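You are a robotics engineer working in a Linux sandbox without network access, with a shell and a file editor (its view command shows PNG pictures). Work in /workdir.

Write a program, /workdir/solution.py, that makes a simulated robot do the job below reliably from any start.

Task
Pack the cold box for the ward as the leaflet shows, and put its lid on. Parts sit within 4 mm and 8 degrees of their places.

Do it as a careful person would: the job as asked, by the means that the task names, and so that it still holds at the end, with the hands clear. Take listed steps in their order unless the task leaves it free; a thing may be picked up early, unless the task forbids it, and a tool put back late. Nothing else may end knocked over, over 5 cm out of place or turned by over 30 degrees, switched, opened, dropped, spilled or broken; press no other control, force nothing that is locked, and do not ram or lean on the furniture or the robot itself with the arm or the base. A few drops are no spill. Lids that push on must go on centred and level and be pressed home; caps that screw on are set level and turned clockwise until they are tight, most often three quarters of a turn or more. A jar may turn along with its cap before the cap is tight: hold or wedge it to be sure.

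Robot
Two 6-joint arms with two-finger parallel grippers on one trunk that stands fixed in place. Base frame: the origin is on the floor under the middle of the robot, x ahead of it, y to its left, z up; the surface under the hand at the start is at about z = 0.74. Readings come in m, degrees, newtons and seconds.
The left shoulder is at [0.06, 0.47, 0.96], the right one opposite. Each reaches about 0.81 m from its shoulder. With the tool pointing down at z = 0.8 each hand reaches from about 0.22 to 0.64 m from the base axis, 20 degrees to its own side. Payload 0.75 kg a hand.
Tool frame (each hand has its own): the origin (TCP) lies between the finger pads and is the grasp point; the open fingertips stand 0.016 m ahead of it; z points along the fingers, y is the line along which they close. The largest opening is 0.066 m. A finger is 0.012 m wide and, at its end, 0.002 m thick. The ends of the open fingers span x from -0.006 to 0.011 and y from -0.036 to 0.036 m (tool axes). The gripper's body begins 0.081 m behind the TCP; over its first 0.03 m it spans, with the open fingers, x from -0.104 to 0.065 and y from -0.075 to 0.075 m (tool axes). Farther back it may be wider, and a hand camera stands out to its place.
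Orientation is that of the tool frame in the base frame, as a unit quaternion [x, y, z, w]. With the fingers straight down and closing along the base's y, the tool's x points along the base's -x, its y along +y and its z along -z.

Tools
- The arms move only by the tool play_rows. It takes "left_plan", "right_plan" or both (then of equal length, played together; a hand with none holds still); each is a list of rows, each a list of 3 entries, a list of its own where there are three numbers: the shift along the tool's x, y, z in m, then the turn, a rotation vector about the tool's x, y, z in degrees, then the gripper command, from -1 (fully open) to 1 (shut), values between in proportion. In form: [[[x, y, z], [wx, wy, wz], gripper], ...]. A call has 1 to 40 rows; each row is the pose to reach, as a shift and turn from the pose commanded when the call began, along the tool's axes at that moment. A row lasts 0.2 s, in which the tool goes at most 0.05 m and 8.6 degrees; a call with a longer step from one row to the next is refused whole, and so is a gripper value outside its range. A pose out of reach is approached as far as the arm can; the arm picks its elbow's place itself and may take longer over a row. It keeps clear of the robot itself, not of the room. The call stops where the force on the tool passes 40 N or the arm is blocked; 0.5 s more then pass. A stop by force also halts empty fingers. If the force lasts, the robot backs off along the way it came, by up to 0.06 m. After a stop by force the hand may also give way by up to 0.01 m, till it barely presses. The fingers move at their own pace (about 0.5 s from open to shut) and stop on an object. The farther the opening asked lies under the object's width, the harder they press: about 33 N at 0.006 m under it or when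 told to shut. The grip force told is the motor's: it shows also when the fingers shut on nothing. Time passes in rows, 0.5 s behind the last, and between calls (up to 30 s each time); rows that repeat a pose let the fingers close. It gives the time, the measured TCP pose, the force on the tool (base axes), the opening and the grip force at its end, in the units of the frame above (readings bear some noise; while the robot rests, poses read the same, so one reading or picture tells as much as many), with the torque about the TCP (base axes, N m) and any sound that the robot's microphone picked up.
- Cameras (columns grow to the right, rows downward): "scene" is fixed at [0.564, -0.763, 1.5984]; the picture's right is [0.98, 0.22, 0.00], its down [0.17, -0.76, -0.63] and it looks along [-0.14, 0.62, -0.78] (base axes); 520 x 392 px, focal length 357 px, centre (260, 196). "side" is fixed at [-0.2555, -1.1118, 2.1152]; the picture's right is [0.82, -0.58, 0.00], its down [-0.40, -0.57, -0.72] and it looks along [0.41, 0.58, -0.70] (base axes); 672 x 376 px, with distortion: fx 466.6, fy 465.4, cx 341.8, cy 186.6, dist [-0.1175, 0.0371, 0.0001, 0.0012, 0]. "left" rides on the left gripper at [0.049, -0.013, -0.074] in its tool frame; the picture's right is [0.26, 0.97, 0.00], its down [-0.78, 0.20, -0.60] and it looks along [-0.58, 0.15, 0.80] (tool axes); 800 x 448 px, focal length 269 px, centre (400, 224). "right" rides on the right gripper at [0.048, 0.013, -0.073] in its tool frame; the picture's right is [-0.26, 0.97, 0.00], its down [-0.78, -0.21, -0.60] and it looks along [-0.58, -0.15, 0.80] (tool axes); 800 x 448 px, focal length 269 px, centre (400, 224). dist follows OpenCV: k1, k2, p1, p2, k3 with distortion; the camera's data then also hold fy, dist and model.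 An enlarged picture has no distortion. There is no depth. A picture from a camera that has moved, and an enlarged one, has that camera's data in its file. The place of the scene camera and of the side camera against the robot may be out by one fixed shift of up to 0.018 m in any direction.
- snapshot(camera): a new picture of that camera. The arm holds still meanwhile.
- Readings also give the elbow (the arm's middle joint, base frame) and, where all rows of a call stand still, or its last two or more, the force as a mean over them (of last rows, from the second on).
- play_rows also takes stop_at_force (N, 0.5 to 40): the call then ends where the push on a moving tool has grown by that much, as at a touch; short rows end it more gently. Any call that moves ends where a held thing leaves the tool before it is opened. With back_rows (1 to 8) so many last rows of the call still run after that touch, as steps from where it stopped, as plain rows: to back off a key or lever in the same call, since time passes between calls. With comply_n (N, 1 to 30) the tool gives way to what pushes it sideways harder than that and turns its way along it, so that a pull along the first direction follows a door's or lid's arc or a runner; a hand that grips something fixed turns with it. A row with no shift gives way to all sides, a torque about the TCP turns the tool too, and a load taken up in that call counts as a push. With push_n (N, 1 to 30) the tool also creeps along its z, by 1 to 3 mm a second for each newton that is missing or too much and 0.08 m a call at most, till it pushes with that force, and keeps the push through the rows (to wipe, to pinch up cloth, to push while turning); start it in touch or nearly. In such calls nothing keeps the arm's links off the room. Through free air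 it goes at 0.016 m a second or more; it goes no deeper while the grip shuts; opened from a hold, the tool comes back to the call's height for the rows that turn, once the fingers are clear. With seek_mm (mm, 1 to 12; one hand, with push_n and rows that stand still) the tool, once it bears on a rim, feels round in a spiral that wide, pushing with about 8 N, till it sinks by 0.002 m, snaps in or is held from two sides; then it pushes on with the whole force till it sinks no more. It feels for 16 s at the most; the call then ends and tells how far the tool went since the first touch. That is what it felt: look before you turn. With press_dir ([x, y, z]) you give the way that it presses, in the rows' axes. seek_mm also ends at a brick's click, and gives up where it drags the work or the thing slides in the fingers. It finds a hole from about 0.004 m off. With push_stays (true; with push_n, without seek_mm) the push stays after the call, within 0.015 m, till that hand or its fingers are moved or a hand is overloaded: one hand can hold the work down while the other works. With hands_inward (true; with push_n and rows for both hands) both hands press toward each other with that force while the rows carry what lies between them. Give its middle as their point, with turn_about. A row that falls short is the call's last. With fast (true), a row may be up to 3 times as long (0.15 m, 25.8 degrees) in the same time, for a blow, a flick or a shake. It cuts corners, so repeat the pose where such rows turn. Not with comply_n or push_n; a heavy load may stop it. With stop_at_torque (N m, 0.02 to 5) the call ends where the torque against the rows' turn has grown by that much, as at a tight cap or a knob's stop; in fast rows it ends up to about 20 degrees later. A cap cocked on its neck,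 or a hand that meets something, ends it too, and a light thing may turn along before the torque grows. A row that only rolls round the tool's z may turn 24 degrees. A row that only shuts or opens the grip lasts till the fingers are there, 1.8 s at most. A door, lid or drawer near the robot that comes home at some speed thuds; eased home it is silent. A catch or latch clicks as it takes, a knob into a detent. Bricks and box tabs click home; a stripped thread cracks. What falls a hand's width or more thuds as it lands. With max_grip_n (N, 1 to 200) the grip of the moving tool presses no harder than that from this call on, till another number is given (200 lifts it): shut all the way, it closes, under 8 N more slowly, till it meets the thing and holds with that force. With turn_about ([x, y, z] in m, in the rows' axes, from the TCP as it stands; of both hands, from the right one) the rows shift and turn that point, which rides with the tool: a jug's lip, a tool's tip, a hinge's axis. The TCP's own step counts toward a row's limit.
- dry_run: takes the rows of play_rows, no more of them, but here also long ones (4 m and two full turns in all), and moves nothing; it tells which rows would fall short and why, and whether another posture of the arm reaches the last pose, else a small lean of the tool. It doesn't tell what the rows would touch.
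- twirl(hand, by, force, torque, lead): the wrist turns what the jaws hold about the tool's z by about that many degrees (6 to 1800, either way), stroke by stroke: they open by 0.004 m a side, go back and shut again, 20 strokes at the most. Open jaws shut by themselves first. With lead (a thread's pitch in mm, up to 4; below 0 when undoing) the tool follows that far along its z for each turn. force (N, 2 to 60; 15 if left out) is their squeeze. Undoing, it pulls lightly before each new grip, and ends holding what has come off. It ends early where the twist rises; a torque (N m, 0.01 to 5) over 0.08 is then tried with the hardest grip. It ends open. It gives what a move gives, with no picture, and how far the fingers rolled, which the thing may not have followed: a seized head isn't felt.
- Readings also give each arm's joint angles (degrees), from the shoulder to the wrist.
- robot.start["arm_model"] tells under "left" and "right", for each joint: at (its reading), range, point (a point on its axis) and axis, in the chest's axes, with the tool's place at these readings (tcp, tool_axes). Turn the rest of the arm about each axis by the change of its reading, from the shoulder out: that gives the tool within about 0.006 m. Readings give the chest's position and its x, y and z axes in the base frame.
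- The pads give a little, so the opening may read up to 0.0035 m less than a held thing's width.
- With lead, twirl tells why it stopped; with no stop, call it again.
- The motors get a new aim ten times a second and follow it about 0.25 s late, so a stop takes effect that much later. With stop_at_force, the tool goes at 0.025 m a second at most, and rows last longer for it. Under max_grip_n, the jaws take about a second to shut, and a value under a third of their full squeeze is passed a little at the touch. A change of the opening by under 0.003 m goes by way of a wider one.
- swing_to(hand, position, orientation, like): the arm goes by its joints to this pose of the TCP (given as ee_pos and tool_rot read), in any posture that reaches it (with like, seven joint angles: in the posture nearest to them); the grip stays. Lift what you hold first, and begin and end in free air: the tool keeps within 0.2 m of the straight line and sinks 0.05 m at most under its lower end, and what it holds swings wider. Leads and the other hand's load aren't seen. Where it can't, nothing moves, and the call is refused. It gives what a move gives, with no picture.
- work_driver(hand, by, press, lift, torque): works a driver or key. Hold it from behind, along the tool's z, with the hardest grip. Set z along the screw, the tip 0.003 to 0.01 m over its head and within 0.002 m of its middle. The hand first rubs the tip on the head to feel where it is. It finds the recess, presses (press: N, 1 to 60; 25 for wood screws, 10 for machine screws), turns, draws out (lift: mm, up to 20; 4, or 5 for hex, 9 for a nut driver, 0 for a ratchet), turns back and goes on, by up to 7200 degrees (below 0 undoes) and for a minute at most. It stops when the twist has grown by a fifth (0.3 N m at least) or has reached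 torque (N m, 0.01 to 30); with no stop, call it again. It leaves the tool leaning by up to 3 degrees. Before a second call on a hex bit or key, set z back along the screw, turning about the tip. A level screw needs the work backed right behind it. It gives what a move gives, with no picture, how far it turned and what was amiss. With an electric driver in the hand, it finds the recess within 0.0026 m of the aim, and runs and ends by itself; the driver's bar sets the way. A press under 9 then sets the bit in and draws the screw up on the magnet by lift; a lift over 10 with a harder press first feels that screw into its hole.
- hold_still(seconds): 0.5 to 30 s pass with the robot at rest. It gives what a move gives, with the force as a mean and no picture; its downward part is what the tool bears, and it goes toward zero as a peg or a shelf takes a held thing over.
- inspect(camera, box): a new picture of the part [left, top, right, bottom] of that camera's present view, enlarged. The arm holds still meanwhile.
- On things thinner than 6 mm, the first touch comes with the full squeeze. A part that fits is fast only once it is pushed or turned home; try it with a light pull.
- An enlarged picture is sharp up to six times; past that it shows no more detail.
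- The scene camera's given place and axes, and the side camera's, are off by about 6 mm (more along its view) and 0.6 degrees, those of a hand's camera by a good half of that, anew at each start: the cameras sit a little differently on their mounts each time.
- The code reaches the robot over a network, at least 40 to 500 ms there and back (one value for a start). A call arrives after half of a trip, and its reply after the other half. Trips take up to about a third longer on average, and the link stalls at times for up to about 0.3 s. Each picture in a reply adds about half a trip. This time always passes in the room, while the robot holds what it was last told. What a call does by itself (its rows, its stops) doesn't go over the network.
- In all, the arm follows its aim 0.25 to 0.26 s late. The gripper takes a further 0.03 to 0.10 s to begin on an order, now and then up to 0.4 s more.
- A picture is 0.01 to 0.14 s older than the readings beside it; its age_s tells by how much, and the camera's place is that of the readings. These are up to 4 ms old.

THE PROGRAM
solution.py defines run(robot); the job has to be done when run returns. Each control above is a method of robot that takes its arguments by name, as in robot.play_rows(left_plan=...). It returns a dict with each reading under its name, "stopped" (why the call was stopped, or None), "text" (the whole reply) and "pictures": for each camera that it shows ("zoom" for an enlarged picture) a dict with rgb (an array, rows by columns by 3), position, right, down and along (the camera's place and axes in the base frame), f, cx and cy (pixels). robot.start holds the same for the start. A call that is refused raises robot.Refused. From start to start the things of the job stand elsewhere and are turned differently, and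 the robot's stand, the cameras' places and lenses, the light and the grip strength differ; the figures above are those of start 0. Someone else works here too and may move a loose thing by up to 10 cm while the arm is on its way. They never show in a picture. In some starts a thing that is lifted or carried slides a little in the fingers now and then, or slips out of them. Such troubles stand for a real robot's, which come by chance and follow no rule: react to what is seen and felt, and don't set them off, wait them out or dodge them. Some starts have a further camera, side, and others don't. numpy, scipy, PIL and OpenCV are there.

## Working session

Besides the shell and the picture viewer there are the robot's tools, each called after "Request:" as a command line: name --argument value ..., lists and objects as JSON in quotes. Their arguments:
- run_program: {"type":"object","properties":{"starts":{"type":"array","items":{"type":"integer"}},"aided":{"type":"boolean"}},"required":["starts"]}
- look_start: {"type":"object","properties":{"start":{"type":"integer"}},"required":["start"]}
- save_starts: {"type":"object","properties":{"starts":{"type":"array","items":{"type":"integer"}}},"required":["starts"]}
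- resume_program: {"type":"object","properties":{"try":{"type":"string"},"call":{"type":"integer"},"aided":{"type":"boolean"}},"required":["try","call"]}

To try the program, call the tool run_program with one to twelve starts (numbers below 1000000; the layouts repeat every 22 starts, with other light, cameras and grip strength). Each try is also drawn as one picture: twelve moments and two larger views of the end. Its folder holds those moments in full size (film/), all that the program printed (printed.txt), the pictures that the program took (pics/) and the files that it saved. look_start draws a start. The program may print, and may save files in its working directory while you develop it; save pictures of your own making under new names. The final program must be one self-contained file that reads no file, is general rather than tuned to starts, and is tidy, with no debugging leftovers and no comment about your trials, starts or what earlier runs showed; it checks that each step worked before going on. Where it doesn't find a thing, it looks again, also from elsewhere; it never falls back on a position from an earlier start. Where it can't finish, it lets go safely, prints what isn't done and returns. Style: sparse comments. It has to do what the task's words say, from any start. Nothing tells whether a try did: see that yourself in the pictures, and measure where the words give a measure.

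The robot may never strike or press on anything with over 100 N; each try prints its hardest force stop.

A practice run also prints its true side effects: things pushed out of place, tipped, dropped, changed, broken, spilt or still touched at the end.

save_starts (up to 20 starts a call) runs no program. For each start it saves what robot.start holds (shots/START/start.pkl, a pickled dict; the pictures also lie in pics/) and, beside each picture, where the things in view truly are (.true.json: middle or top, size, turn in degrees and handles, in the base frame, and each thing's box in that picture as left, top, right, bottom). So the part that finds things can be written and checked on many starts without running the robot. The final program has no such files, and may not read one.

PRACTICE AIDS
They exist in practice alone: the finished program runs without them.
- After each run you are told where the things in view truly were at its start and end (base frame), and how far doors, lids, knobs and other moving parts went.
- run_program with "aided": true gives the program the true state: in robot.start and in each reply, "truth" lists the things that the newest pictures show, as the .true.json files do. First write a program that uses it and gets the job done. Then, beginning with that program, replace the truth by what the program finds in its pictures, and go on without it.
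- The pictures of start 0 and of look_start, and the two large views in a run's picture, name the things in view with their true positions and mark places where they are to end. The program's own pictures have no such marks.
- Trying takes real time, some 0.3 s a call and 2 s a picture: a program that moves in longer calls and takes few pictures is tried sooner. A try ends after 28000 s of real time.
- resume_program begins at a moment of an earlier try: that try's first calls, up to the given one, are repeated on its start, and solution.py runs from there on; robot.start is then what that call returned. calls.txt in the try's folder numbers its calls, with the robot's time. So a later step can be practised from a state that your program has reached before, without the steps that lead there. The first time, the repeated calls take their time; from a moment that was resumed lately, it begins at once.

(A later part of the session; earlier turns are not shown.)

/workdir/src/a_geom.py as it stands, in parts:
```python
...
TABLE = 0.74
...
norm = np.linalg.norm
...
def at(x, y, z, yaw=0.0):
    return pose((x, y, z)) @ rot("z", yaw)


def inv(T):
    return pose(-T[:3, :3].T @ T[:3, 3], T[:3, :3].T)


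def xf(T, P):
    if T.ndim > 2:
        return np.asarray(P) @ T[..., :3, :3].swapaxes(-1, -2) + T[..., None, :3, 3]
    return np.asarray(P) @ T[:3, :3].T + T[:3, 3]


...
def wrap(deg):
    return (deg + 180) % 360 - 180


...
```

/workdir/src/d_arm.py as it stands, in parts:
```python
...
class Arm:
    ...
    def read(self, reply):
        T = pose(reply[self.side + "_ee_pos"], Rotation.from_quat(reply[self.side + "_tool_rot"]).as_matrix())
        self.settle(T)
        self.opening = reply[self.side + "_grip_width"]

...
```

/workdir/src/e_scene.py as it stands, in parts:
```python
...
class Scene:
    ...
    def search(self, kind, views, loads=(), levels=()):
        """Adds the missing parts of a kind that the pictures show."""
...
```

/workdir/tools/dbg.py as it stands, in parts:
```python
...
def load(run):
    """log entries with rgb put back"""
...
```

Request:
run_program --starts '[0,5,7,13,14,15,17,18,19,20,21,38]' --aided true

```text
start 0: the program ran to its end; ended at 410 s after 236 calls; force stops 0; side effects: none; picture: runs/018_start0/film.png
truly, at the start (base frame, m): cold box middle [0.468, -0.058, 0.79], turned -177.0 degrees; vial insert middle [0.568, 0.215, 0.782], turned -90.0 degrees; insulin vial middle [0.43, 0.161, 0.775], turned 93.0 degrees; insulin vial middle [0.555, 0.117, 0.775], turned 173.0 degrees; insulin vial middle [0.624, 0.361, 0.769], turned -68.0 degrees; temperature logger middle [0.545, 0.071, 0.77], turned 64.0 degrees; cool pack middle [0.505, -0.375, 0.783], turned -90.0 degrees; cool pack middle [0.505, -0.532, 0.777], turned 80.0 degrees; cold box lid middle [0.53, -0.269, 0.769], turned 0.0 degrees; cold dose board middle [0.525, 0.185, 0.749], turned -90.0 degrees; cool pack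 board middle [0.525, -0.325, 0.743], turned -90.0 degrees
truly, at the end (base frame, m): cold box middle [0.346, -0.041, 0.79], turned -165.0 degrees; vial insert middle [0.345, -0.04, 0.792], turned -165.0 degrees; insulin vial middle [0.381, -0.061, 0.793], turned 166.0 degrees; cool pack middle [0.271, -0.061, 0.793], turned -165.0 degrees; cool pack middle [0.422, -0.019, 0.793], turned -165.0 degrees; cold box lid middle [0.346, -0.042, 0.855], turned 15.0 degrees; cool pack board middle [0.525, -0.325, 0.743], turned -90.0 degrees
The cold box is packed and closed.
calls 236 t 410 cpu 30

start 5: the program ran to its end; ended at 532 s after 322 calls; force stops 0; side effects: none; picture: runs/018_start5/film.png
truly, at the start (base frame, m): cold box middle [0.575, 0.1, 0.79], turned -95.0 degrees; vial insert middle [0.642, 0.45, 0.781], turned 32.0 degrees; insulin vial middle [0.422, 0.382, 0.755], turned 88.0 degrees; insulin vial middle [0.432, 0.49, 0.769], turned -143.0 degrees; insulin vial middle [0.432, 0.115, 0.769], turned 126.0 degrees; temperature logger middle [0.446, 0.028, 0.77], turned 154.0 degrees; cool pack middle [0.634, -0.301, 0.783], turned 3.0 degrees; cool pack middle [0.54, -0.379, 0.777], turned -49.0 degrees; cold box lid middle [0.58, -0.119, 0.769], turned 0.0 degrees; cool pack board middle [0.575, -0.175, 0.743], turned -90.0 degrees
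truly, at the end (base frame, m): cold box middle [0.317, 0.007, 0.79], turned -93.0 degrees; vial insert middle [0.316, 0.009, 0.792], turned -93.0 degrees; insulin vial middle [0.343, -0.022, 0.793], turned -9.0 degrees; insulin vial middle [0.348, 0.036, 0.793], turned -148.0 degrees; insulin vial middle [0.288, 0.04, 0.793], turned 116.0 degrees; temperature logger middle [0.284, -0.02, 0.794], turned -93.0 degrees; cool pack middle [0.323, 0.086, 0.793], turned 86.0 degrees; cool pack middle [0.313, -0.07, 0.793], turned 87.0 degrees; cold box lid middle [0.318, 0.008, 0.855], turned 87.0 degrees; cold dose board middle [0.579, 0.336, 0.749], turned -88.0 degrees
The cold box is packed and closed.
calls 322 t 532 cpu 64

start 7: the program ran to its end; ended at 552 s after 310 calls; force stops 0; side effects: none; picture: runs/018_start7/film.png
truly, at the start (base frame, m): cold box middle [0.537, -0.058, 0.79], turned 173.0 degrees; vial insert middle [0.601, 0.289, 0.782], turned 92.0 degrees; insulin vial middle [0.473, 0.359, 0.769], turned -148.0 degrees; insulin vial middle [0.371, -0.021, 0.769], turned -92.0 degrees; insulin vial middle [0.367, 0.299, 0.755], turned 77.0 degrees; temperature logger middle [0.308, 0.215, 0.77], turned -51.0 degrees; cool pack middle [0.505, -0.375, 0.783], turned -90.0 degrees; cool pack middle [0.595, -0.563, 0.777], turned 47.0 degrees; cold box lid middle [0.519, -0.27, 0.769], turned -177.0 degrees; cold dose board middle [0.517, 0.195, 0.749], turned -95.0 degrees; cool pack board middle [0.525, -0.325, 0.743], turned -90.0 degrees
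truly, at the end (base frame, m): cold box middle [0.333, -0.009, 0.79], turned 172.0 degrees; vial insert middle [0.333, -0.008, 0.792], turned 172.0 degrees; insulin vial middle [0.367, 0.018, 0.793], turned 131.0 degrees; insulin vial middle [0.359, -0.042, 0.793], turned -164.0 degrees; temperature logger middle [0.307, 0.027, 0.794], turned 172.0 degrees; cool pack middle [0.412, -0.02, 0.793], turned 172.0 degrees; cool pack middle [0.257, 0.003, 0.793], turned -8.0 degrees; cold box lid middle [0.334, -0.01, 0.855], turned 172.0 degrees; cool pack board middle [0.525, -0.325, 0.743], turned -90.0 degrees; cold dose board middle [0.516, 0.195, 0.749], turned -95.0 degrees
The cold box is packed and closed.
calls 310 t 552 cpu 60

start 13: the program ran to its end; ended at 449 s after 278 calls; force stops 0; side effects: none; picture: runs/018_start13/film.png
truly, at the start (base frame, m): cold box middle [0.525, 0.05, 0.79], turned -90.0 degrees; vial insert middle [0.593, 0.36, 0.782], turned 36.0 degrees; insulin vial middle [0.348, 0.304, 0.769], turned -174.0 degrees; insulin vial middle [0.373, 0.102, 0.769], turned 173.0 degrees; insulin vial middle [0.625, 0.197, 0.775], turned -165.0 degrees; temperature logger middle [0.38, 0.043, 0.77], turned -15.0 degrees; cool pack middle [0.461, -0.313, 0.783], turned 123.0 degrees; cool pack middle [0.56, -0.397, 0.777], turned 79.0 degrees; cold box lid middle [0.53, -0.169, 0.769], turned 0.0 degrees; cold dose board middle [0.528, 0.287, 0.749], turned -98.0 degrees; cool pack board middle [0.525, -0.225, 0.743], turned -90.0 degrees
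truly, at the end (base frame, m): cold box middle [0.306, 0.012, 0.79], turned -89.0 degrees; vial insert middle [0.306, 0.011, 0.792], turned -89.0 degrees; insulin vial middle [0.336, 0.04, 0.793], turned 45.0 degrees; insulin vial middle [0.276, 0.039, 0.793], turned -147.0 degrees; insulin vial middle [0.336, -0.02, 0.793], turned -169.0 degrees; temperature logger middle [0.276, -0.019, 0.794], turned 90.0 degrees; cool pack middle [0.305, 0.092, 0.793], turned -89.0 degrees; cold box lid middle [0.305, 0.013, 0.855], turned 91.0 degrees; cold dose board middle [0.528, 0.287, 0.749], turned -98.0 degrees; cool pack board middle [0.525, -0.225, 0.743], turned -90.0 degrees
The cold box is packed and closed.
calls 278 t 448 cpu 58

start 14: the program ran to its end; ended at 452 s after 274 calls; force stops 0; side effects: none; picture: runs/018_start14/film.png
truly, at the start (base frame, m): cold box middle [0.527, 0.092, 0.79], turned -91.0 degrees; vial insert middle [0.583, 0.484, 0.78], turned -82.0 degrees; insulin vial middle [0.381, 0.199, 0.769], turned 51.0 degrees; insulin vial middle [0.339, 0.362, 0.769], turned -51.0 degrees; insulin vial middle [0.372, 0.298, 0.769], turned 138.0 degrees; temperature logger middle [0.638, 0.184, 0.77], turned 77.0 degrees; cool pack middle [0.445, -0.359, 0.78], turned 177.0 degrees; cool pack middle [0.596, -0.247, 0.783], turned -67.0 degrees; cold box lid middle [0.53, -0.119, 0.769], turned 0.0 degrees; cool pack board middle [0.525, -0.175, 0.743], turned -90.0 degrees; cold dose board middle [0.539, 0.353, 0.749], turned -99.0 degrees
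truly, at the end (base frame, m): cold box middle [0.313, 0.012, 0.79], turned -90.0 degrees; vial insert middle [0.314, 0.012, 0.792], turned -89.0 degrees; insulin vial middle [0.344, 0.042, 0.793], turned -107.0 degrees; insulin vial middle [0.344, -0.017, 0.793], turned 162.0 degrees; insulin vial middle [0.284, 0.042, 0.793], turned 165.0 degrees; cool pack middle [0.312, -0.066, 0.793], turned -90.0 degrees; cool pack middle [0.31, 0.092, 0.793], turned 91.0 degrees; cold box lid middle [0.312, 0.012, 0.855], turned 90.0 degrees; cold dose board middle [0.539, 0.353, 0.749], turned -99.0 degrees
The cold box is packed and closed.
calls 274 t 452 cpu 49

start 15: the program ran to its end; ended at 460 s after 289 calls; force stops 0; side effects: none; picture: runs/018_start15/film.png
truly, at the start (base frame, m): cold box middle [0.555, 0.016, 0.79], turned -2.0 degrees; vial insert middle [0.592, 0.397, 0.781], turned -92.0 degrees; insulin vial middle [0.42, 0.33, 0.775], turned -155.0 degrees; insulin vial middle [0.397, 0.022, 0.769], turned -131.0 degrees; insulin vial middle [0.487, 0.412, 0.769], turned 65.0 degrees; temperature logger middle [0.306, 0.342, 0.77], turned 162.0 degrees; cool pack middle [0.505, -0.275, 0.783], turned -90.0 degrees; cool pack middle [0.549, -0.43, 0.777], turned -57.0 degrees; cold box lid middle [0.53, -0.169, 0.769], turned 0.0 degrees; cool pack board middle [0.525, -0.225, 0.743], turned -90.0 degrees; cold dose board middle [0.525, 0.285, 0.749], turned -90.0 degrees
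truly, at the end (base frame, m): cold box middle [0.329, 0.003, 0.79], turned 14.0 degrees; vial insert middle [0.329, 0.004, 0.792], turned 14.0 degrees; insulin vial middle [0.352, 0.041, 0.793], turned 164.0 degrees; insulin vial middle [0.292, 0.027, 0.793], turned 139.0 degrees; insulin vial middle [0.307, -0.033, 0.793], turned -7.0 degrees; temperature logger middle [0.365, -0.017, 0.794], turned 14.0 degrees; cool pack middle [0.254, -0.015, 0.793], turned -166.0 degrees; cool pack middle [0.406, 0.025, 0.793], turned 14.0 degrees; cold box lid middle [0.33, 0.004, 0.855], turned 14.0 degrees; cold dose board middle [0.525, 0.285, 0.749], turned -90.0 degrees; cool pack board middle [0.525, -0.225, 0.743], turned -90.0 degrees
The cold box is packed and closed.
calls 289 t 460 cpu 71

start 17: the program ran to its end; ended at 389 s after 257 calls; force stops 0; side effects: none; picture: runs/018_start17/film.png
truly, at the start (base frame, m): cold box middle [0.525, 0.024, 0.79], turned -168.0 degrees; vial insert middle [0.506, 0.423, 0.781], turned -127.0 degrees; insulin vial middle [0.315, 0.217, 0.769], turned 19.0 degrees; insulin vial middle [0.546, 0.321, 0.775], turned -54.0 degrees; insulin vial middle [0.593, 0.222, 0.775], turned -59.0 degrees; temperature logger middle [0.409, 0.209, 0.746], turned 108.0 degrees; cool pack middle [0.505, -0.275, 0.783], turned -90.0 degrees; cool pack middle [0.552, -0.407, 0.78], turned 28.0 degrees; cold box lid middle [0.53, -0.169, 0.769], turned 0.0 degrees; cold dose board middle [0.535, 0.305, 0.749], turned -78.0 degrees; cool pack board middle [0.525, -0.225, 0.743], turned -90.0 degrees
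truly, at the end (base frame, m): cold box middle [0.338, 0.013, 0.79], turned -166.0 degrees; vial insert middle [0.34, 0.012, 0.792], turned -166.0 degrees; insulin vial middle [0.377, -0.009, 0.793], turned -71.0 degrees; insulin vial middle [0.318, -0.025, 0.793], turned -101.0 degrees; cool pack middle [0.415, 0.031, 0.793], turned -165.0 degrees; cool pack middle [0.263, -0.004, 0.793], turned 14.0 degrees; cold box lid middle [0.338, 0.013, 0.855], turned 14.0 degrees; cold dose board middle [0.535, 0.305, 0.749], turned -78.0 degrees; cool pack board middle [0.525, -0.225, 0.743], turned -90.0 degrees
The cold box is packed and closed.
calls 257 t 389 cpu 32

start 18: the program ran to its end; ended at 449 s after 251 calls; force stops 0; side effects: none; picture: runs/018_start18/film.png
truly, at the start (base frame, m): cold box middle [0.525, 0.05, 0.79], turned -90.0 degrees; vial insert middle [0.605, 0.385, 0.782], turned -4.0 degrees; insulin vial middle [0.387, 0.385, 0.769], turned 121.0 degrees; insulin vial middle [0.587, 0.196, 0.775], turned -28.0 degrees; insulin vial middle [0.364, 0.287, 0.769], turned 9.0 degrees; temperature logger middle [0.386, -0.068, 0.77], turned -103.0 degrees; cool pack middle [0.59, -0.506, 0.777], turned 54.0 degrees; cool pack middle [0.474, -0.293, 0.783], turned 86.0 degrees; cold box lid middle [0.53, -0.169, 0.769], turned 0.0 degrees; cool pack board middle [0.525, -0.225, 0.743], turned -90.0 degrees; cold dose board middle [0.525, 0.285, 0.749], turned -90.0 degrees
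truly, at the end (base frame, m): cold box middle [0.306, 0.01, 0.79], turned -89.0 degrees; vial insert middle [0.305, 0.011, 0.792], turned -89.0 degrees; insulin vial middle [0.335, 0.042, 0.793], turned 137.0 degrees; insulin vial middle [0.337, -0.019, 0.793], turned -6.0 degrees; insulin vial middle [0.275, 0.039, 0.793], turned 35.0 degrees; temperature logger middle [0.277, -0.019, 0.794], turned -89.0 degrees; cool pack middle [0.31, -0.067, 0.793], turned 91.0 degrees; cool pack middle [0.302, 0.088, 0.793], turned 91.0 degrees; cold box lid middle [0.307, 0.011, 0.855], turned 91.0 degrees; cold dose board middle [0.525, 0.285, 0.749], turned -90.0 degrees; cool pack board middle [0.525, -0.225, 0.743], turned -90.0 degrees
The cold box is packed and closed.
calls 251 t 449 cpu 37

start 19: the program ran to its end; ended at 569 s after 289 calls; force stops 0; side effects: none; picture: runs/018_start19/film.png
truly, at the start (base frame, m): cold box middle [0.575, 0.0, 0.79], turned -90.0 degrees; vial insert middle [0.646, 0.314, 0.782], turned -96.0 degrees; insulin vial middle [0.368, 0.233, 0.769], turned -57.0 degrees; insulin vial middle [0.434, 0.074, 0.769], turned -54.0 degrees; insulin vial middle [0.656, 0.154, 0.775], turned -74.0 degrees; temperature logger middle [0.422, 0.264, 0.77], turned 165.0 degrees; cool pack middle [0.388, -0.099, 0.777], turned 175.0 degrees; cool pack middle [0.589, -0.477, 0.777], turned -33.0 degrees; cold box lid middle [0.58, -0.219, 0.769], turned 0.0 degrees; cool pack board middle [0.575, -0.275, 0.743], turned -90.0 degrees; cold dose board middle [0.576, 0.238, 0.749], turned -84.0 degrees
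truly, at the end (base frame, m): cold box middle [0.309, -0.001, 0.79], turned -92.0 degrees; vial insert middle [0.31, -0.001, 0.792], turned -92.0 degrees; insulin vial middle [0.341, 0.027, 0.793], turned 139.0 degrees; insulin vial middle [0.282, 0.029, 0.793], turned -87.0 degrees; temperature logger middle [0.279, -0.031, 0.794], turned -93.0 degrees; cool pack middle [0.308, -0.08, 0.793], turned -92.0 degrees; cool pack middle [0.313, 0.078, 0.793], turned 88.0 degrees; cold box lid middle [0.308, -0.001, 0.855], turned 88.0 degrees; cool pack board middle [0.575, -0.275, 0.743], turned -90.0 degrees; cold dose board middle [0.576, 0.238, 0.749], turned -84.0 degrees
The cold box is packed and closed.
calls 289 t 569 cpu 84

start 20: the program ran to its end; ended at 520 s after 300 calls; force stops 0; side effects: none; picture: runs/018_start20/film.png
truly, at the start (base frame, m): cold box middle [0.383, 0.155, 0.79], turned -165.0 degrees; vial insert middle [0.583, 0.504, 0.781], turned -26.0 degrees; insulin vial middle [0.654, 0.165, 0.769], turned -153.0 degrees; insulin vial middle [0.571, 0.26, 0.769], turned -137.0 degrees; insulin vial middle [0.379, 0.501, 0.769], turned 155.0 degrees; temperature logger middle [0.611, 0.048, 0.77], turned -15.0 degrees; cool pack middle [0.555, -0.224, 0.783], turned 103.0 degrees; cool pack middle [0.571, -0.344, 0.777], turned -86.0 degrees; cold box lid middle [0.53, -0.069, 0.769], turned 0.0 degrees; cold dose board middle [0.525, 0.385, 0.749], turned -90.0 degrees; cool pack board middle [0.525, -0.125, 0.743], turned -90.0 degrees
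truly, at the end (base frame, m): cold box middle [0.334, 0.098, 0.79], turned -148.0 degrees; vial insert middle [0.334, 0.099, 0.792], turned -149.0 degrees; insulin vial middle [0.323, 0.057, 0.793], turned 148.0 degrees; insulin vial middle [0.344, 0.139, 0.793], turned 178.0 degrees; insulin vial middle [0.375, 0.088, 0.793], turned -169.0 degrees; temperature logger middle [0.292, 0.108, 0.794], turned -148.0 degrees; cool pack middle [0.266, 0.055, 0.793], turned 32.0 degrees; cool pack middle [0.404, 0.137, 0.793], turned 31.0 degrees; cold box lid middle [0.334, 0.097, 0.855], turned 32.0 degrees; cold dose board middle [0.525, 0.385, 0.749], turned -90.0 degrees
The cold box is packed and closed.
calls 300 t 520 cpu 47

start 21: the program ran to its end; ended at 554 s after 305 calls; force stops 0; side effects: none; picture: runs/018_start21/film.png
truly, at the start (base frame, m): cold box middle [0.435, 0.118, 0.79], turned 173.0 degrees; vial insert middle [0.558, 0.481, 0.779], turned 10.0 degrees; insulin vial middle [0.365, 0.448, 0.769], turned -173.0 degrees; insulin vial middle [0.586, 0.038, 0.769], turned 61.0 degrees; insulin vial middle [0.604, 0.132, 0.769], turned -153.0 degrees; temperature logger middle [0.615, 0.187, 0.77], turned -75.0 degrees; cool pack middle [0.57, -0.437, 0.777], turned -131.0 degrees; cool pack middle [0.6, -0.258, 0.783], turned -173.0 degrees; cold box lid middle [0.546, -0.082, 0.769], turned -175.0 degrees; cool pack board middle [0.517, -0.165, 0.743], turned -91.0 degrees; cold dose board middle [0.541, 0.334, 0.749], turned -92.0 degrees
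truly, at the end (base frame, m): cold box middle [0.332, 0.056, 0.79], turned -158.0 degrees; vial insert middle [0.332, 0.055, 0.792], turned -158.0 degrees; insulin vial middle [0.348, 0.093, 0.793], turned 117.0 degrees; insulin vial middle [0.316, 0.016, 0.793], turned -32.0 degrees; insulin vial middle [0.371, 0.038, 0.793], turned 178.0 degrees; temperature logger middle [0.294, 0.072, 0.794], turned -158.0 degrees; cool pack middle [0.259, 0.03, 0.793], turned -158.0 degrees; cool pack middle [0.405, 0.087, 0.793], turned -158.0 degrees; cold box lid middle [0.332, 0.057, 0.855], turned -158.0 degrees; cold dose board middle [0.541, 0.334, 0.749], turned -92.0 degrees
The cold box is packed and closed.
calls 305 t 554 cpu 44

start 38: the program ran to its end; ended at 433 s after 241 calls; force stops 0; side effects: none; picture: runs/018_start38/film.png
truly, at the start (base frame, m): cold box middle [0.545, 0.021, 0.79], turned 1.0 degrees; vial insert middle [0.639, 0.347, 0.781], turned -108.0 degrees; insulin vial middle [0.376, 0.224, 0.769], turned 30.0 degrees; insulin vial middle [0.727, 0.152, 0.755], turned 93.0 degrees; insulin vial middle [0.45, -0.096, 0.769], turned -131.0 degrees; temperature logger middle [0.408, 0.338, 0.77], turned 15.0 degrees; cool pack middle [0.555, -0.325, 0.783], turned -90.0 degrees; cool pack middle [0.416, -0.4, 0.75], turned -174.0 degrees; cold box lid middle [0.58, -0.219, 0.769], turned 0.0 degrees
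truly, at the end (base frame, m): cold box middle [0.34, 0.011, 0.79], turned 17.0 degrees; vial insert middle [0.339, 0.009, 0.792], turned 17.0 degrees; insulin vial middle [0.303, 0.029, 0.793], turned 8.0 degrees; insulin vial middle [0.727, 0.152, 0.755], turned 93.0 degrees; insulin vial middle [0.318, -0.029, 0.793], turned -120.0 degrees; temperature logger middle [0.408, 0.338, 0.77], turned 15.0 degrees; cool pack middle [0.263, -0.012, 0.793], turned -163.0 degrees; cool pack middle [0.417, 0.033, 0.793], turned 16.0 degrees; cold box lid middle [0.58, -0.219, 0.769], turned 0.0 degrees; cool pack board middle [0.575, -0.275, 0.743], turned -90.0 degrees
Stopped: the vial cannot be reached. Not in place: vial, logger, lid.
calls 241 t 433 cpu 40
```

```bash
cd /workdir; cat > tools/sumry.py <<'E'
import sys,glob,re
for d in sorted(glob.glob('/workdir/runs/%s_start*'%sys.argv[1]),key=lambda d:int(d.split('start')[1])):
    out=[]
    for l in open(d+'/debug.txt'):
        w=l.split()
        if len(w)<2: continue
        if w[1]=='MOVE':
            m=re.search(r'MOVE (.*) (left|right) at .*\] (a\d+ p-?\d+ c[\d.inf]+) (>)?',l); out.append('\n   %s %s%s %s%s'%(w[0],m[1].split()[-1],m[2][0].upper(),m[3],' >' if m[4] else ''))
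        elif w[1]=='SEATED':
            m=re.search(r'SEATED (.*) (True|False) .*err ([\d.]+) mm ([\d.]+)',l); out.append('%s%s(%s/%s)'%(m[1].split()[-1][:3],'' if m[2]=='True' else '?',m[3],m[4]))
        elif w[1] in('SLIPPED','STOPPED'): out.append('**'+w[1]+w[0])
        elif w[1]=='TEXT' and 'thud' in l: out.append('**thud'+w[0])
        elif w[1] in('align','enter','home','down','watch'): out.append(w[1][0])
    print(d.split('/')[-1],' '.join(out))
E
python3 tools/sumry.py 018
```

```text
018_start0 
   21 boxR a7 p0 c0.1 > 
   33 packR a0 p-7 c1.5 a e a e h h h h pac(1.1/1.1) 
   60 packR a12 p15 c1.6 w a w e a a e h h h h pac(2.8/0.9) 
   92 insertL a6 p7 c0.5 a e a e h h h ins(1.0/0.5) 
   118 vialL a22 p0 c1.0 a e h h via(0.5/0.9) 
   137 vialL a23 p15 c1.9 a a a a e h h via(1.1/1.1) 
   164 vialL a20 p15 c2.3 a a a e h h via(0.5/0.9) 
   188 loggerL a3 p15 c1.7 a e h h log(1.5/1.3) pac(2.6/1.1) pac?(1.1/1.1) pac(1.9/0.5) via(0.6/0.2) via(1.3/0.6) via(0.9/0.6) log?(1.5/1.3) 
   212 lidR a0 p0 c0.1 w w a w e h lid(0.8/0.0)
018_start5 
   21 vialL a22 p0 c4.3 > d 
   36 loggerL a0 p-7 c5.1 > d 
   51 boxL a12 p7 c0.2 > 
   63 packR a12 p-7 c1.3 a e a e h h h h pac(1.1/0.5) 
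   89 packR a0 p22 c1.7 w a w a w a w e a a e h h h h h pac(1.9/0.6) 
   127 insertL a0 p7 c0.2 w a w e a e h h h h ins(1.5/0.4) 
   158 vialL a0 p0 c0.9 a e h h via(0.4/1.0) 
   178 vialL a0 p0 c1.4 a e h via(1.3/0.9) 
   198 vialL a12 p-90 c14.3 > d 
   213 vialL a12 p-45 c9.3 > d 
   227 vialL a9 p0 c1.5 a a a e a a a e a a a e h h via(1.1/0.7) 
   272 loggerL a1 p0 c0.5 a a a e h log(1.0/0.3) pac?(1.9/0.6) pac(0.9/0.3) via(0.3/0.1) via?(1.0/0.7) via(1.4/0.1) via(0.5/0.2) log(0.9/0.3) 
   299 lidR a0 p22 c1.2 w w a w e h lid(1.4/0.1)
018_start7 
   21 vialR a1 p0 c4.2 > d 
   36 boxR a11 p0 c0.2 > 
   49 packR a0 p-7 c1.6 a e a a a a e h h h h h pac(1.4/1.0) 
   84 packR a0 p15 c1.9 w a w a w e a e h h h h pac(1.7/0.9) 
   116 insertL a13 p7 c0.6 w a w a w a e a e h h h h ins(1.2/0.3) 
   152 vialR a1 p0 c0.8 a a a a e h h via(1.0/1.0) 
   178 vialL a23 p0 c0.9 a a a e h via(1.4/1.0) 
   203 vialL a12 p-97 c13.6 > d 
   217 vialL a12 p-45 c10.0 > d 
   232 vialL a5 p15 c2.3 a a a a e h h via(2.0/1.3) 
   259 loggerL a3 p0 c0.4 a a a e h h log(2.1/1.0) pac(2.2/1.0) pac(1.9/0.4) via(0.9/1.0) via(1.3/1.1) via(1.9/0.9) log?(2.1/1.0) log(2.0/0.4) 
   287 lidR a0 p0 c0.2 w w a w e h lid(0.4/0.2)
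018_start13 
   21 vialL a19 p0 c4.2 > d 
   36 loggerL a3 p-7 c4.0 > d 
   51 boxL a12 p7 c0.2 > 
   64 packR a0 p-7 c1.4 a e a e h h h h pac(0.3/1.7) 
   90 packR a12 p15 c2.0 w a w e a a a a e h h h h pac(2.3/0.9) 
   125 insertL a23 p0 c0.1 w a w a w a w e a e h h h h ins(1.1/0.5) 
   162 vialL a21 p0 c0.9 a e h h via(2.0/0.9) 
   182 vialL a22 p0 c1.4 a a a e h via(1.1/0.6) 
   204 vialL a22 p22 c3.4 a a a e h via(2.2/0.6) 
   228 loggerL a3 p0 c0.3 a a a a e h log(0.5/0.6) pac(2.4/1.6) pac(0.9/0.5) via(1.5/0.1) via(0.8/0.8) via(1.2/0.1) log?(0.5/0.6) 
   254 lidR a0 p0 c0.1 w w a w e h lid(1.4/0.5)
018_start14 
   21 vialL a22 p0 c4.3 > d 
   35 boxL a12 p0 c0.1 > 
   48 packR a0 p-7 c1.2 a e a e h h h h pac(1.1/1.3) 
   75 packR a12 p15 c2.9 w a w e a a a a e h h h pac(2.9/0.9) 
   109 insertL a4 p0 c0.1 a a a e a e h h h h ins(0.8/0.6) 
   141 vialL a22 p0 c0.9 a a e h h via(0.9/1.3) 
   162 vialL a23 p0 c1.4 a a a e h h via(1.1/1.2) 
   185 vialL a22 p0 c1.9 a a a a a a a a e h h via(1.5/0.7) 
   223 loggerL a3 p22 c3.7 a a a e h h log(1.0/0.6) pac?(1.1/1.3) pac?(1.1/1.3) pac?(2.9/0.9) via(1.6/0.9) via(0.9/0.3) via(1.8/1.0) log?(0.5/0.6) 
   251 lidR a0 p7 c0.2 w w a w e h lid(0.9/0.1)
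018_start15 
   21 vialL a0 p0 c4.2 > d 
   36 boxL a2 p15 c0.7 > 
   49 packR a0 p-7 c1.4 a e a a e h h h pac(1.5/1.3) 
   76 packR a12 p15 c1.8 w a w a w e a a e h h h h pac(3.2/1.1) 
   110 insertL a1 p0 c0.6 a w a a e a e a e a e w a a e a e h h h h ins(0.6/0.7) 
   175 vialL a1 p0 c0.7 a e h h via(1.2/0.9) 
   195 vialL a22 p0 c0.8 a a e h h via(1.2/1.4) 
   218 vialL a0 p7 c1.4 a a a e h h via(1.1/1.2) 
   242 loggerL a3 p7 c1.0 a e h h log(0.9/0.3) pac(1.5/0.4) pac(3.2/0.9) via(1.7/0.3) via(1.5/0.8) via(1.1/0.2) log?(0.9/0.3) 
   265 lidR a0 p0 c0.1 w w a w e h lid(1.8/0.4)
018_start17 
   21 boxL a9 p7 c0.4 > 
   34 packR a0 p-7 c1.2 a e a a e h h h pac(3.1/1.3) 
   62 packR a0 p22 c2.6 w a w e a a a e h h h h pac(2.2/0.7) 
   95 insertL a8 p0 c0.0 a a a e a e h h h h ins(1.2/0.4) 
   127 vialL a23 p0 c0.8 a a e h h via(1.3/0.3) 
   149 vialL a22 p7 c1.5 a a e h h via(1.6/0.9) 
   172 vialL a2 p7 c1.8 a a e h h via(0.8/1.1) 
   194 loggerL a3 p-52 c12.0 > d 
   208 loggerL a3 p0 c0.1 a a e h h log(1.7/0.4) pac?(2.2/0.7) pac(2.9/0.8) via?(2.6/0.9) via(2.2/0.3) via(2.8/0.7) via(2.2/0.0) log(1.6/0.2) 
   233 lidR a0 p7 c0.3 w w a w e h lid(0.8/0.1)
018_start18 
   21 loggerR a3 p0 c3.7 > d 
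   36 boxL a12 p7 c0.3 > 
   50 packR a0 p-7 c1.3 a e a a a a e h h h h pac(2.1/0.9) 
   83 packR a0 p15 c1.9 w a w e a a e h h h h pac(2.8/0.8) 
   114 insertL a1 p0 c0.0 a e a e h h h h ins(1.5/0.1) 
   142 vialL a22 p0 c0.9 a e h h via(0.5/0.6) 
   161 vialL a23 p0 c1.4 a e h h via(0.9/0.8) 
   181 vialL a22 p7 c1.8 a a e h via(0.7/0.4) 
   202 loggerR a3 p0 c0.2 a e h h log(0.7/0.2) pac(2.7/0.1) pac?(2.1/0.9) via?(0.7/0.4) via(0.8/0.3) via(1.6/0.3) via(0.8/0.0) log(0.8/0.3) 
   227 lidR a0 p0 c0.1 w w a w a w e h lid(1.1/0.1)
018_start19 
   21 packR a2 p0 c4.5 > d 
   36 vialL a23 p0 c4.2 > d 
   51 boxR a14 p22 c1.5 > 
   64 packR a0 p-7 c1.2 a a e a e h h h h pac(1.9/1.0) 
   93 packR a12 p15 c1.3 w a w e a a a a e h h h h h pac(2.6/1.1) 
   129 insertL a5 p15 c0.6 w a w e a e h h h h ins(0.8/0.2) 
   160 vialL a2 p0 c0.9 a a e h h via(1.4/0.7) 
   183 vialL a23 p0 c1.4 a a a a e h h via(1.4/0.7) 
   208 vialL a23 p37 c8.8 > d 
   223 vialL a3 p15 c1.8 a e h h via(2.2/0.5) 
   242 loggerL a1 p0 c0.5 a e h h log(0.6/0.8) pac(2.9/0.9) pac(2.5/1.0) via(1.2/0.0) via?(2.0/0.7) via(1.1/0.2) via(1.2/0.4) log(0.5/1.2) 
   265 lidR a0 p7 c0.2 w w a w e h lid(1.1/0.3)
018_start20 
   21 boxL a14 p0 c0.0 > 
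   32 packR a20 p0 c5.2 > d 
   47 packL a12 p15 c1.4 w a w a w e a e h h h h pac(3.6/0.9) 
   80 packR a20 p0 c5.0 > d 
   95 packL a12 p15 c1.4 w a w a w e a a e h h h h pac(2.0/1.1) 
   131 insertL a4 p0 c0.1 a e a e h h h h ins(1.6/0.3) 
   160 vialL a23 p0 c0.8 a e h h via(1.2/1.2) 
   180 vialL a18 p7 c2.0 a a e h h via(1.7/1.3) 
   201 vialL a22 p30 c7.0 > d 
   215 vialL a0 p7 c1.4 a e h h via(0.6/1.1) 
   235 loggerL a2 p45 c10.0 > d 
   249 loggerL a3 p0 c0.0 a e h h log(0.9/0.6) pac(1.9/0.3) pac(3.6/1.5) via(0.3/0.3) via(0.4/0.6) via(0.3/0.4) log?(0.9/0.6) 
   276 lidR a0 p22 c1.4 w w a w e h lid(0.9/0.3)
018_start21 
   21 boxL a1 p0 c0.1 > 
   26 boxL a5 p0 c0.2 > 
   39 packR a0 p-7 c1.4 a e a a e h h h h pac(1.8/0.8) 
   68 packR a0 p30 c5.5 w a w e a a e h h h h h pac(3.6/0.3) 
   100 insertL a3 p0 c0.2 a a e a a e a a e a e h h h ins(1.5/0.3) 
   145 vialL a0 p0 c0.9 a a e a a e h h via(1.3/0.3) 
   175 vialL a23 p22 c5.8 a a a a e h h via(2.3/0.8) 
   202 vialL a8 p-37 c9.1 > d 
   216 vialL a2 p7 c1.6 a a e h h via(1.3/1.5) 
   238 loggerL a3 p22 c4.9 > d 
   252 loggerL a3 p0 c0.1 a e h h log(1.2/0.6) pac(3.4/1.5) pac?(1.8/0.8) pac(2.7/0.5) via(1.2/0.3) via?(1.7/0.3) via(1.6/0.2) via(2.1/0.5) log?(1.2/0.6) log?(1.2/0.6) 
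   281 lidR a0 p15 c0.8 w w a w e h lid(4.4/0.4)
018_start38 
   21 boxL a2 p7 c0.6 > 
   34 packR a0 p-7 c1.5 a a e a e h h h h pac(1.8/1.7) 
   62 packR a12 p-82 c19.4 > d 
   77 packR a0 p52 c11.6 > d 
   94 boxR a4 p0 c0.1 > 
   96 packR a12 p22 c2.7 w a w e a e h h h h pac(2.1/0.4) 
   125 insertL a4 p7 c1.4 d 
   165 insertL a21 p0 c0.1 w a e a e h h h ins(0.8/0.8) 
   192 vialL a21 p0 c0.7 a a e h h via(1.2/0.9) 
   214 vialR a6 p0 c0.9 a a a a e h via(1.7/1.5) 
   240 vialL a0 p-135 cinf
```

```bash
cd /workdir && cat > tools/final.py <<'E'
exec(open('/workdir/tools/dbg.py').read())
PL={'cool pack':[(78,0,53),(-78,0,53)],'vial insert':[(0,0,52)],'insulin vial':[(30,30,53),(-30,30,53),(-30,-30,53)],'temperature logger':[(30,-30,54)],'cold box lid':[(0,0,115)]}
for d in sorted(glob.glob('/workdir/runs/%s_start*'%sys.argv[1]),key=lambda d:int(d.split('start')[1])):
    L=pickle.load(open(d+'/log.pkl','rb')); hist={}
    for e in L:
        tr=e['reply'].get('truth') or []
        b=[t for t in tr if t['name']=='cold box']
        if not b or e['call']!='snapshot': continue
        B=at(*b[0]['centre'][:2],TABLE,b[0]['yaw'])
        for t in tr:
            p=xf(inv(B),t['centre'])*1e3
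            for k,q in enumerate(PL.get(t['name'],[])):
                if norm(p-q)<9: hist.setdefault((t['name'],k),[]).append(np.append(p-q,[wrap(2*(t['yaw']-b[0]['yaw']))/2*('vial'!=t['name'][-4:]),t['tilt']]))
    print(d.split('_')[-1].ljust(8),' '.join('%s(%s)%.1f'%(n.split()[-1][:3],','.join('%.0f'%x for x in (m:=np.mean(h[-2:],0))[:3]),norm(m[:3])) +('!' if max(abs(m[3:]))>2.5 else '') for (n,k),h in hist.items()))
E
python3 tools/final.py 018; python3 tools/final.py 016
```

```text
  File "/workdir/tools/final.py", line 14
    print(d.split('_')[-1].ljust(8),' '.join('%s(%s)%.1f'%(n.split()[-1][:3],','.join('%.0f'%x for x in (m:=np.mean(h[-2:],0))[:3]),norm(m[:3])) +('!' if max(abs(m[3:]))>2.5 else '') for (n,k),h in hist.items()))
                                                                                                         ^^^^^^^^^^^^^^^^^^^^
SyntaxError: assignment expression cannot be used in a comprehension iterable expression
  File "/workdir/tools/final.py", line 14
    print(d.split('_')[-1].ljust(8),' '.join('%s(%s)%.1f'%(n.split()[-1][:3],','.join('%.0f'%x for x in (m:=np.mean(h[-2:],0))[:3]),norm(m[:3])) +('!' if max(abs(m[3:]))>2.5 else '') for (n,k),h in hist.items()))
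                                                                                                         ^^^^^^^^^^^^^^^^^^^^
SyntaxError: assignment expression cannot be used in a comprehension iterable expression
```

```bash
cd /workdir && sed -n '/^ 9[3-9]\|^12[5-9]\|^1[3-6][0-9]/p' runs/018_start38/debug.txt | cut -c1-170; tail -12 runs/018_start38/debug.txt | cut -c1-170; tail -25 runs/018_start21/debug.txt | cut -c1-200
```

```text
 94 MOVE cold box right at [0.353 0.037 0.776] a4 p0 c0.1 > [0.33 0.  ] tilt 1 yaw 15 t=176
 96    box 127 1.00 [-23.7 -23.2 12.7 mm 1.4 0.4 0.3 deg]
 96 MOVE cool pack right at [ 0.332 -0.199  0.779] a12 p22 c2.7  t=183
 98    box 32 1.00 [0.2 -0.4 0.1 mm -0.1 -0.2 -0.0 deg]
 98    part cool pack 146 0.97 [-1.2 0.1 -1.5 mm -0.2 -0.2 -0.0 deg]
125    box 191 0.99 [-0.4 0.6 0.0 mm 0.2 0.1 -0.1 deg]
125    part cool pack 102 0.96 [-1.5 0.3 1.7 mm -0.1 -0.4 -0.2 deg]
125  SEATED cool pack True [79.7 -0.3 54.7] err 2.1 mm 0.4 deg TRUE centre in box [80. -1. 53.] yaw -1 tilt 0
125 MOVE vial insert left at [0.64  0.341 0.78 ] a4 p7 c1.4  t=221
128    part vial insert 337 0.99 [0.1 1.4 1.6 mm 0.0 0.4 -0.0 deg]
131   grasp err [0.8 -0.7 1.2 mm 0.2 0.3 -0.1 deg]
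134    load 280 0.96 [-0.8 -0.9 0.1 mm 0.0 -0.0 -0.1 deg] open 14.8
136    load 272 0.93 [-0.1 -0.1 -0.0 mm -0.0 0.1 0.0 deg] open 14.8
136    box 29 1.00 [0.4 -2.4 -0.1 mm 0.1 0.2 0.2 deg]
139    box 261 0.89 [-1.3 -0.4 -0.6 mm -0.1 0.3 0.1 deg]
142    load 271 0.92 [0.1 0.2 -0.0 mm 0.1 -0.0 0.1 deg] open 14.8
142    box 29 1.00 [1.1 -2.5 -0.3 mm 0.1 -0.1 0.1 deg]
145    box 240 0.92 [0.2 0.6 1.0 mm 0.2 -0.1 0.0 deg]
148    load 264 0.89 [0.1 0.1 0.0 mm 0.0 -0.0 0.1 deg] open 14.8
148    box 28 0.97 [0.8 -2.0 -1.0 mm -0.0 0.0 0.0 deg]
151    box 241 0.92 [-0.0 -0.1 0.0 mm -0.0 -0.0 -0.0 deg]
154    load 268 0.91 [0.0 0.1 -0.0 mm 0.0 0.0 0.1 deg] open 14.8
154    box 12 1.00 [0.7 -1.7 -0.9 mm -0.1 0.0 -0.0 deg]
157    box 244 0.93 [0.2 0.0 -0.1 mm 0.0 -0.0 0.0 deg]
160    load 288 0.98 [0.0 0.0 -0.0 mm -0.0 -0.0 0.1 deg] open 14.8
162   down [5.2 -0.3 1.5 mm -0.1 -1.0 0.2 deg]
165 MOVE vial insert left at [0.495 0.44  0.778] a21 p0 c0.1  t=324
167    part vial insert 337 0.99 [0.5 -0.8 0.2 mm 0.2 0.1 0.2 deg]
169   grasp err [-0.1 -0.4 -0.9 mm -0.2 -0.1 0.1 deg]
233    part vial insert 67 1.00 [0.0 -0.0 0.4 mm -0.0 -0.1 0.0 deg]
233    align [0.7 0.6 31.4 mm 0.4 -0.3 -0.4 deg] 1.1 TRUE centre in box [-28. -30.  85.] yaw -137 tilt 1
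235    load 52 0.85 [-0.1 0.1 -0.0 mm -0.0 0.1 -0.0 deg] open 28.7
235    box 162 0.90 [0.1 0.3 0.0 mm 0.1 -0.1 0.0 deg]
235    part vial insert 24 1.00 [-2.0 0.2 0.3 mm -0.1 -0.1 -0.3 deg]
235    enter [-2.5 -1.5 8.7 mm -0.2 0.4 -0.0 deg] 3.0 TRUE centre in box [-32. -32.  62.] yaw -137 tilt 0
236    home [-0.7 -1.6 -0.2 mm 0.0 0.2 -0.1 deg] 1.8 
240    box 231 0.94 [-0.7 -0.7 -0.1 mm -0.2 0.2 0.0 deg]
240    part vial insert 70 0.89 [-2.7 -0.3 -0.0 mm -0.2 -0.3 0.0 deg]
240    part vial 50 0.94 [-2.4 -0.8 -0.6 mm 1.3 -0.7 0.2 deg]
240  SEATED vial True [-32.  -32.2  52.2] err 1.7 mm 1.5 deg TRUE centre in box [-33. -32.  53.] yaw -137 tilt 0
240 MOVE vial left at [0.723 0.143 0.758] a0 p-135 cinf  t=429
273    box 298 1.00 [-0.3 0.9 0.2 mm 0.3 0.4 -0.1 deg]
273  SEATED cool pack True [-79.3  -2.9  53.2] err 3.4 mm 1.5 deg TRUE centre in box [-80.  -3.  53.] yaw 0 tilt 0
273  SEATED cool pack False [78.  -1.7 53.4] err 1.8 mm 0.8 deg TRUE centre in box [78. -2. 53.] yaw 0 tilt 0
276    box 231 0.95 [-1.8 -5.5 0.8 mm 0.4 0.3 0.0 deg]
276  SEATED cool pack True [77.9 -2.8 53.4] err 2.7 mm 0.5 deg TRUE centre in box [78. -2. 53.] yaw 0 tilt 0
276  SEATED vial True [30.5 31.4 52.6] err 1.2 mm 0.3 deg TRUE centre in box [31. 32. 53.] yaw 126 tilt 0
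276  SEATED vial False [-29.8 -27.8  53.2] err 1.7 mm 0.3 deg TRUE centre in box [-29. -28.  53.] yaw -84 tilt 0
279    box 315 1.00 [1.4 -0.4 0.5 mm -0.3 -0.0 0.1 deg]
279  SEATED vial True [-29.  -28.4  52.8] err 1.6 mm 0.2 deg TRUE centre in box [-29. -28.  53.] yaw -84 tilt 0
279  SEATED vial True [-29.2  32.4  52.6] err 2.1 mm 0.5 deg TRUE centre in box [-28.  32.  53.] yaw -24 tilt 0
279  SEATED logger False [ 29.6 -28.9  52.4] err 1.2 mm 0.6 deg TRUE centre in box [ 29. -29.  54.] yaw 0 tilt 0
281    box 327 0.99 [1.0 0.1 -0.8 mm 0.1 -0.3 -0.1 deg]
281  SEATED logger False [ 29.6 -28.9  52.4] err 1.2 mm 0.6 deg TRUE centre in box [ 29. -29.  54.] yaw 0 tilt 0
281 MOVE lid right at [ 0.545 -0.093  0.769] a0 p15 c0.8  t=506
284    part lid 202 0.98 [-3.2 -1.4 1.3 mm -0.0 -0.0 -0.0 deg]
287   grasp err [0.1 -0.5 0.5 mm 0.3 -0.1 0.1 deg]
290    load 146 0.91 [-0.4 -0.1 -0.9 mm 0.4 -0.1 0.3 deg] open 14.2
293    watch 198 0.99 93 0.72 [-0.5 1.0 124.4 mm 0.4 0.3 179.8 deg] corr [-0.1 -0.4 -0.1]
295    watch 278 0.99 58 0.76 [-1.3 -0.6 110.1 mm -0.3 -0.4 -179.8 deg] corr [-0.5 -0.4 -0.2]
295    align [-1.3 -0.6 18.1 mm -0.3 0.2 0.2 deg] 1.8 TRUE centre in box [ -1.  -1. 133.] yaw 0 tilt 0
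297    watch 275 1.00 55 0.82 [-1.0 -1.1 91.8 mm 0.0 -0.6 -179.9 deg] corr [ 0.6 -0.3  0.3]
297    enter [-1.0 -1.1 -0.2 mm -0.4 -0.0 0.1 deg] 1.6 TRUE centre in box [ -0.  -1. 115.] yaw 0 tilt 0
298    home [-1.6 -1.0 -0.5 mm -0.2 0.6 -0.0 deg] 1.9 
303    box 56 0.70 [-3.2 -2.3 0.5 mm 0.2 0.2 0.1 deg]
303  SEATED lid True [ -2.6  -3.6 115.3] err 4.4 mm 0.4 deg TRUE centre in box [ -0.  -1. 115.] yaw 0 tilt 0
```

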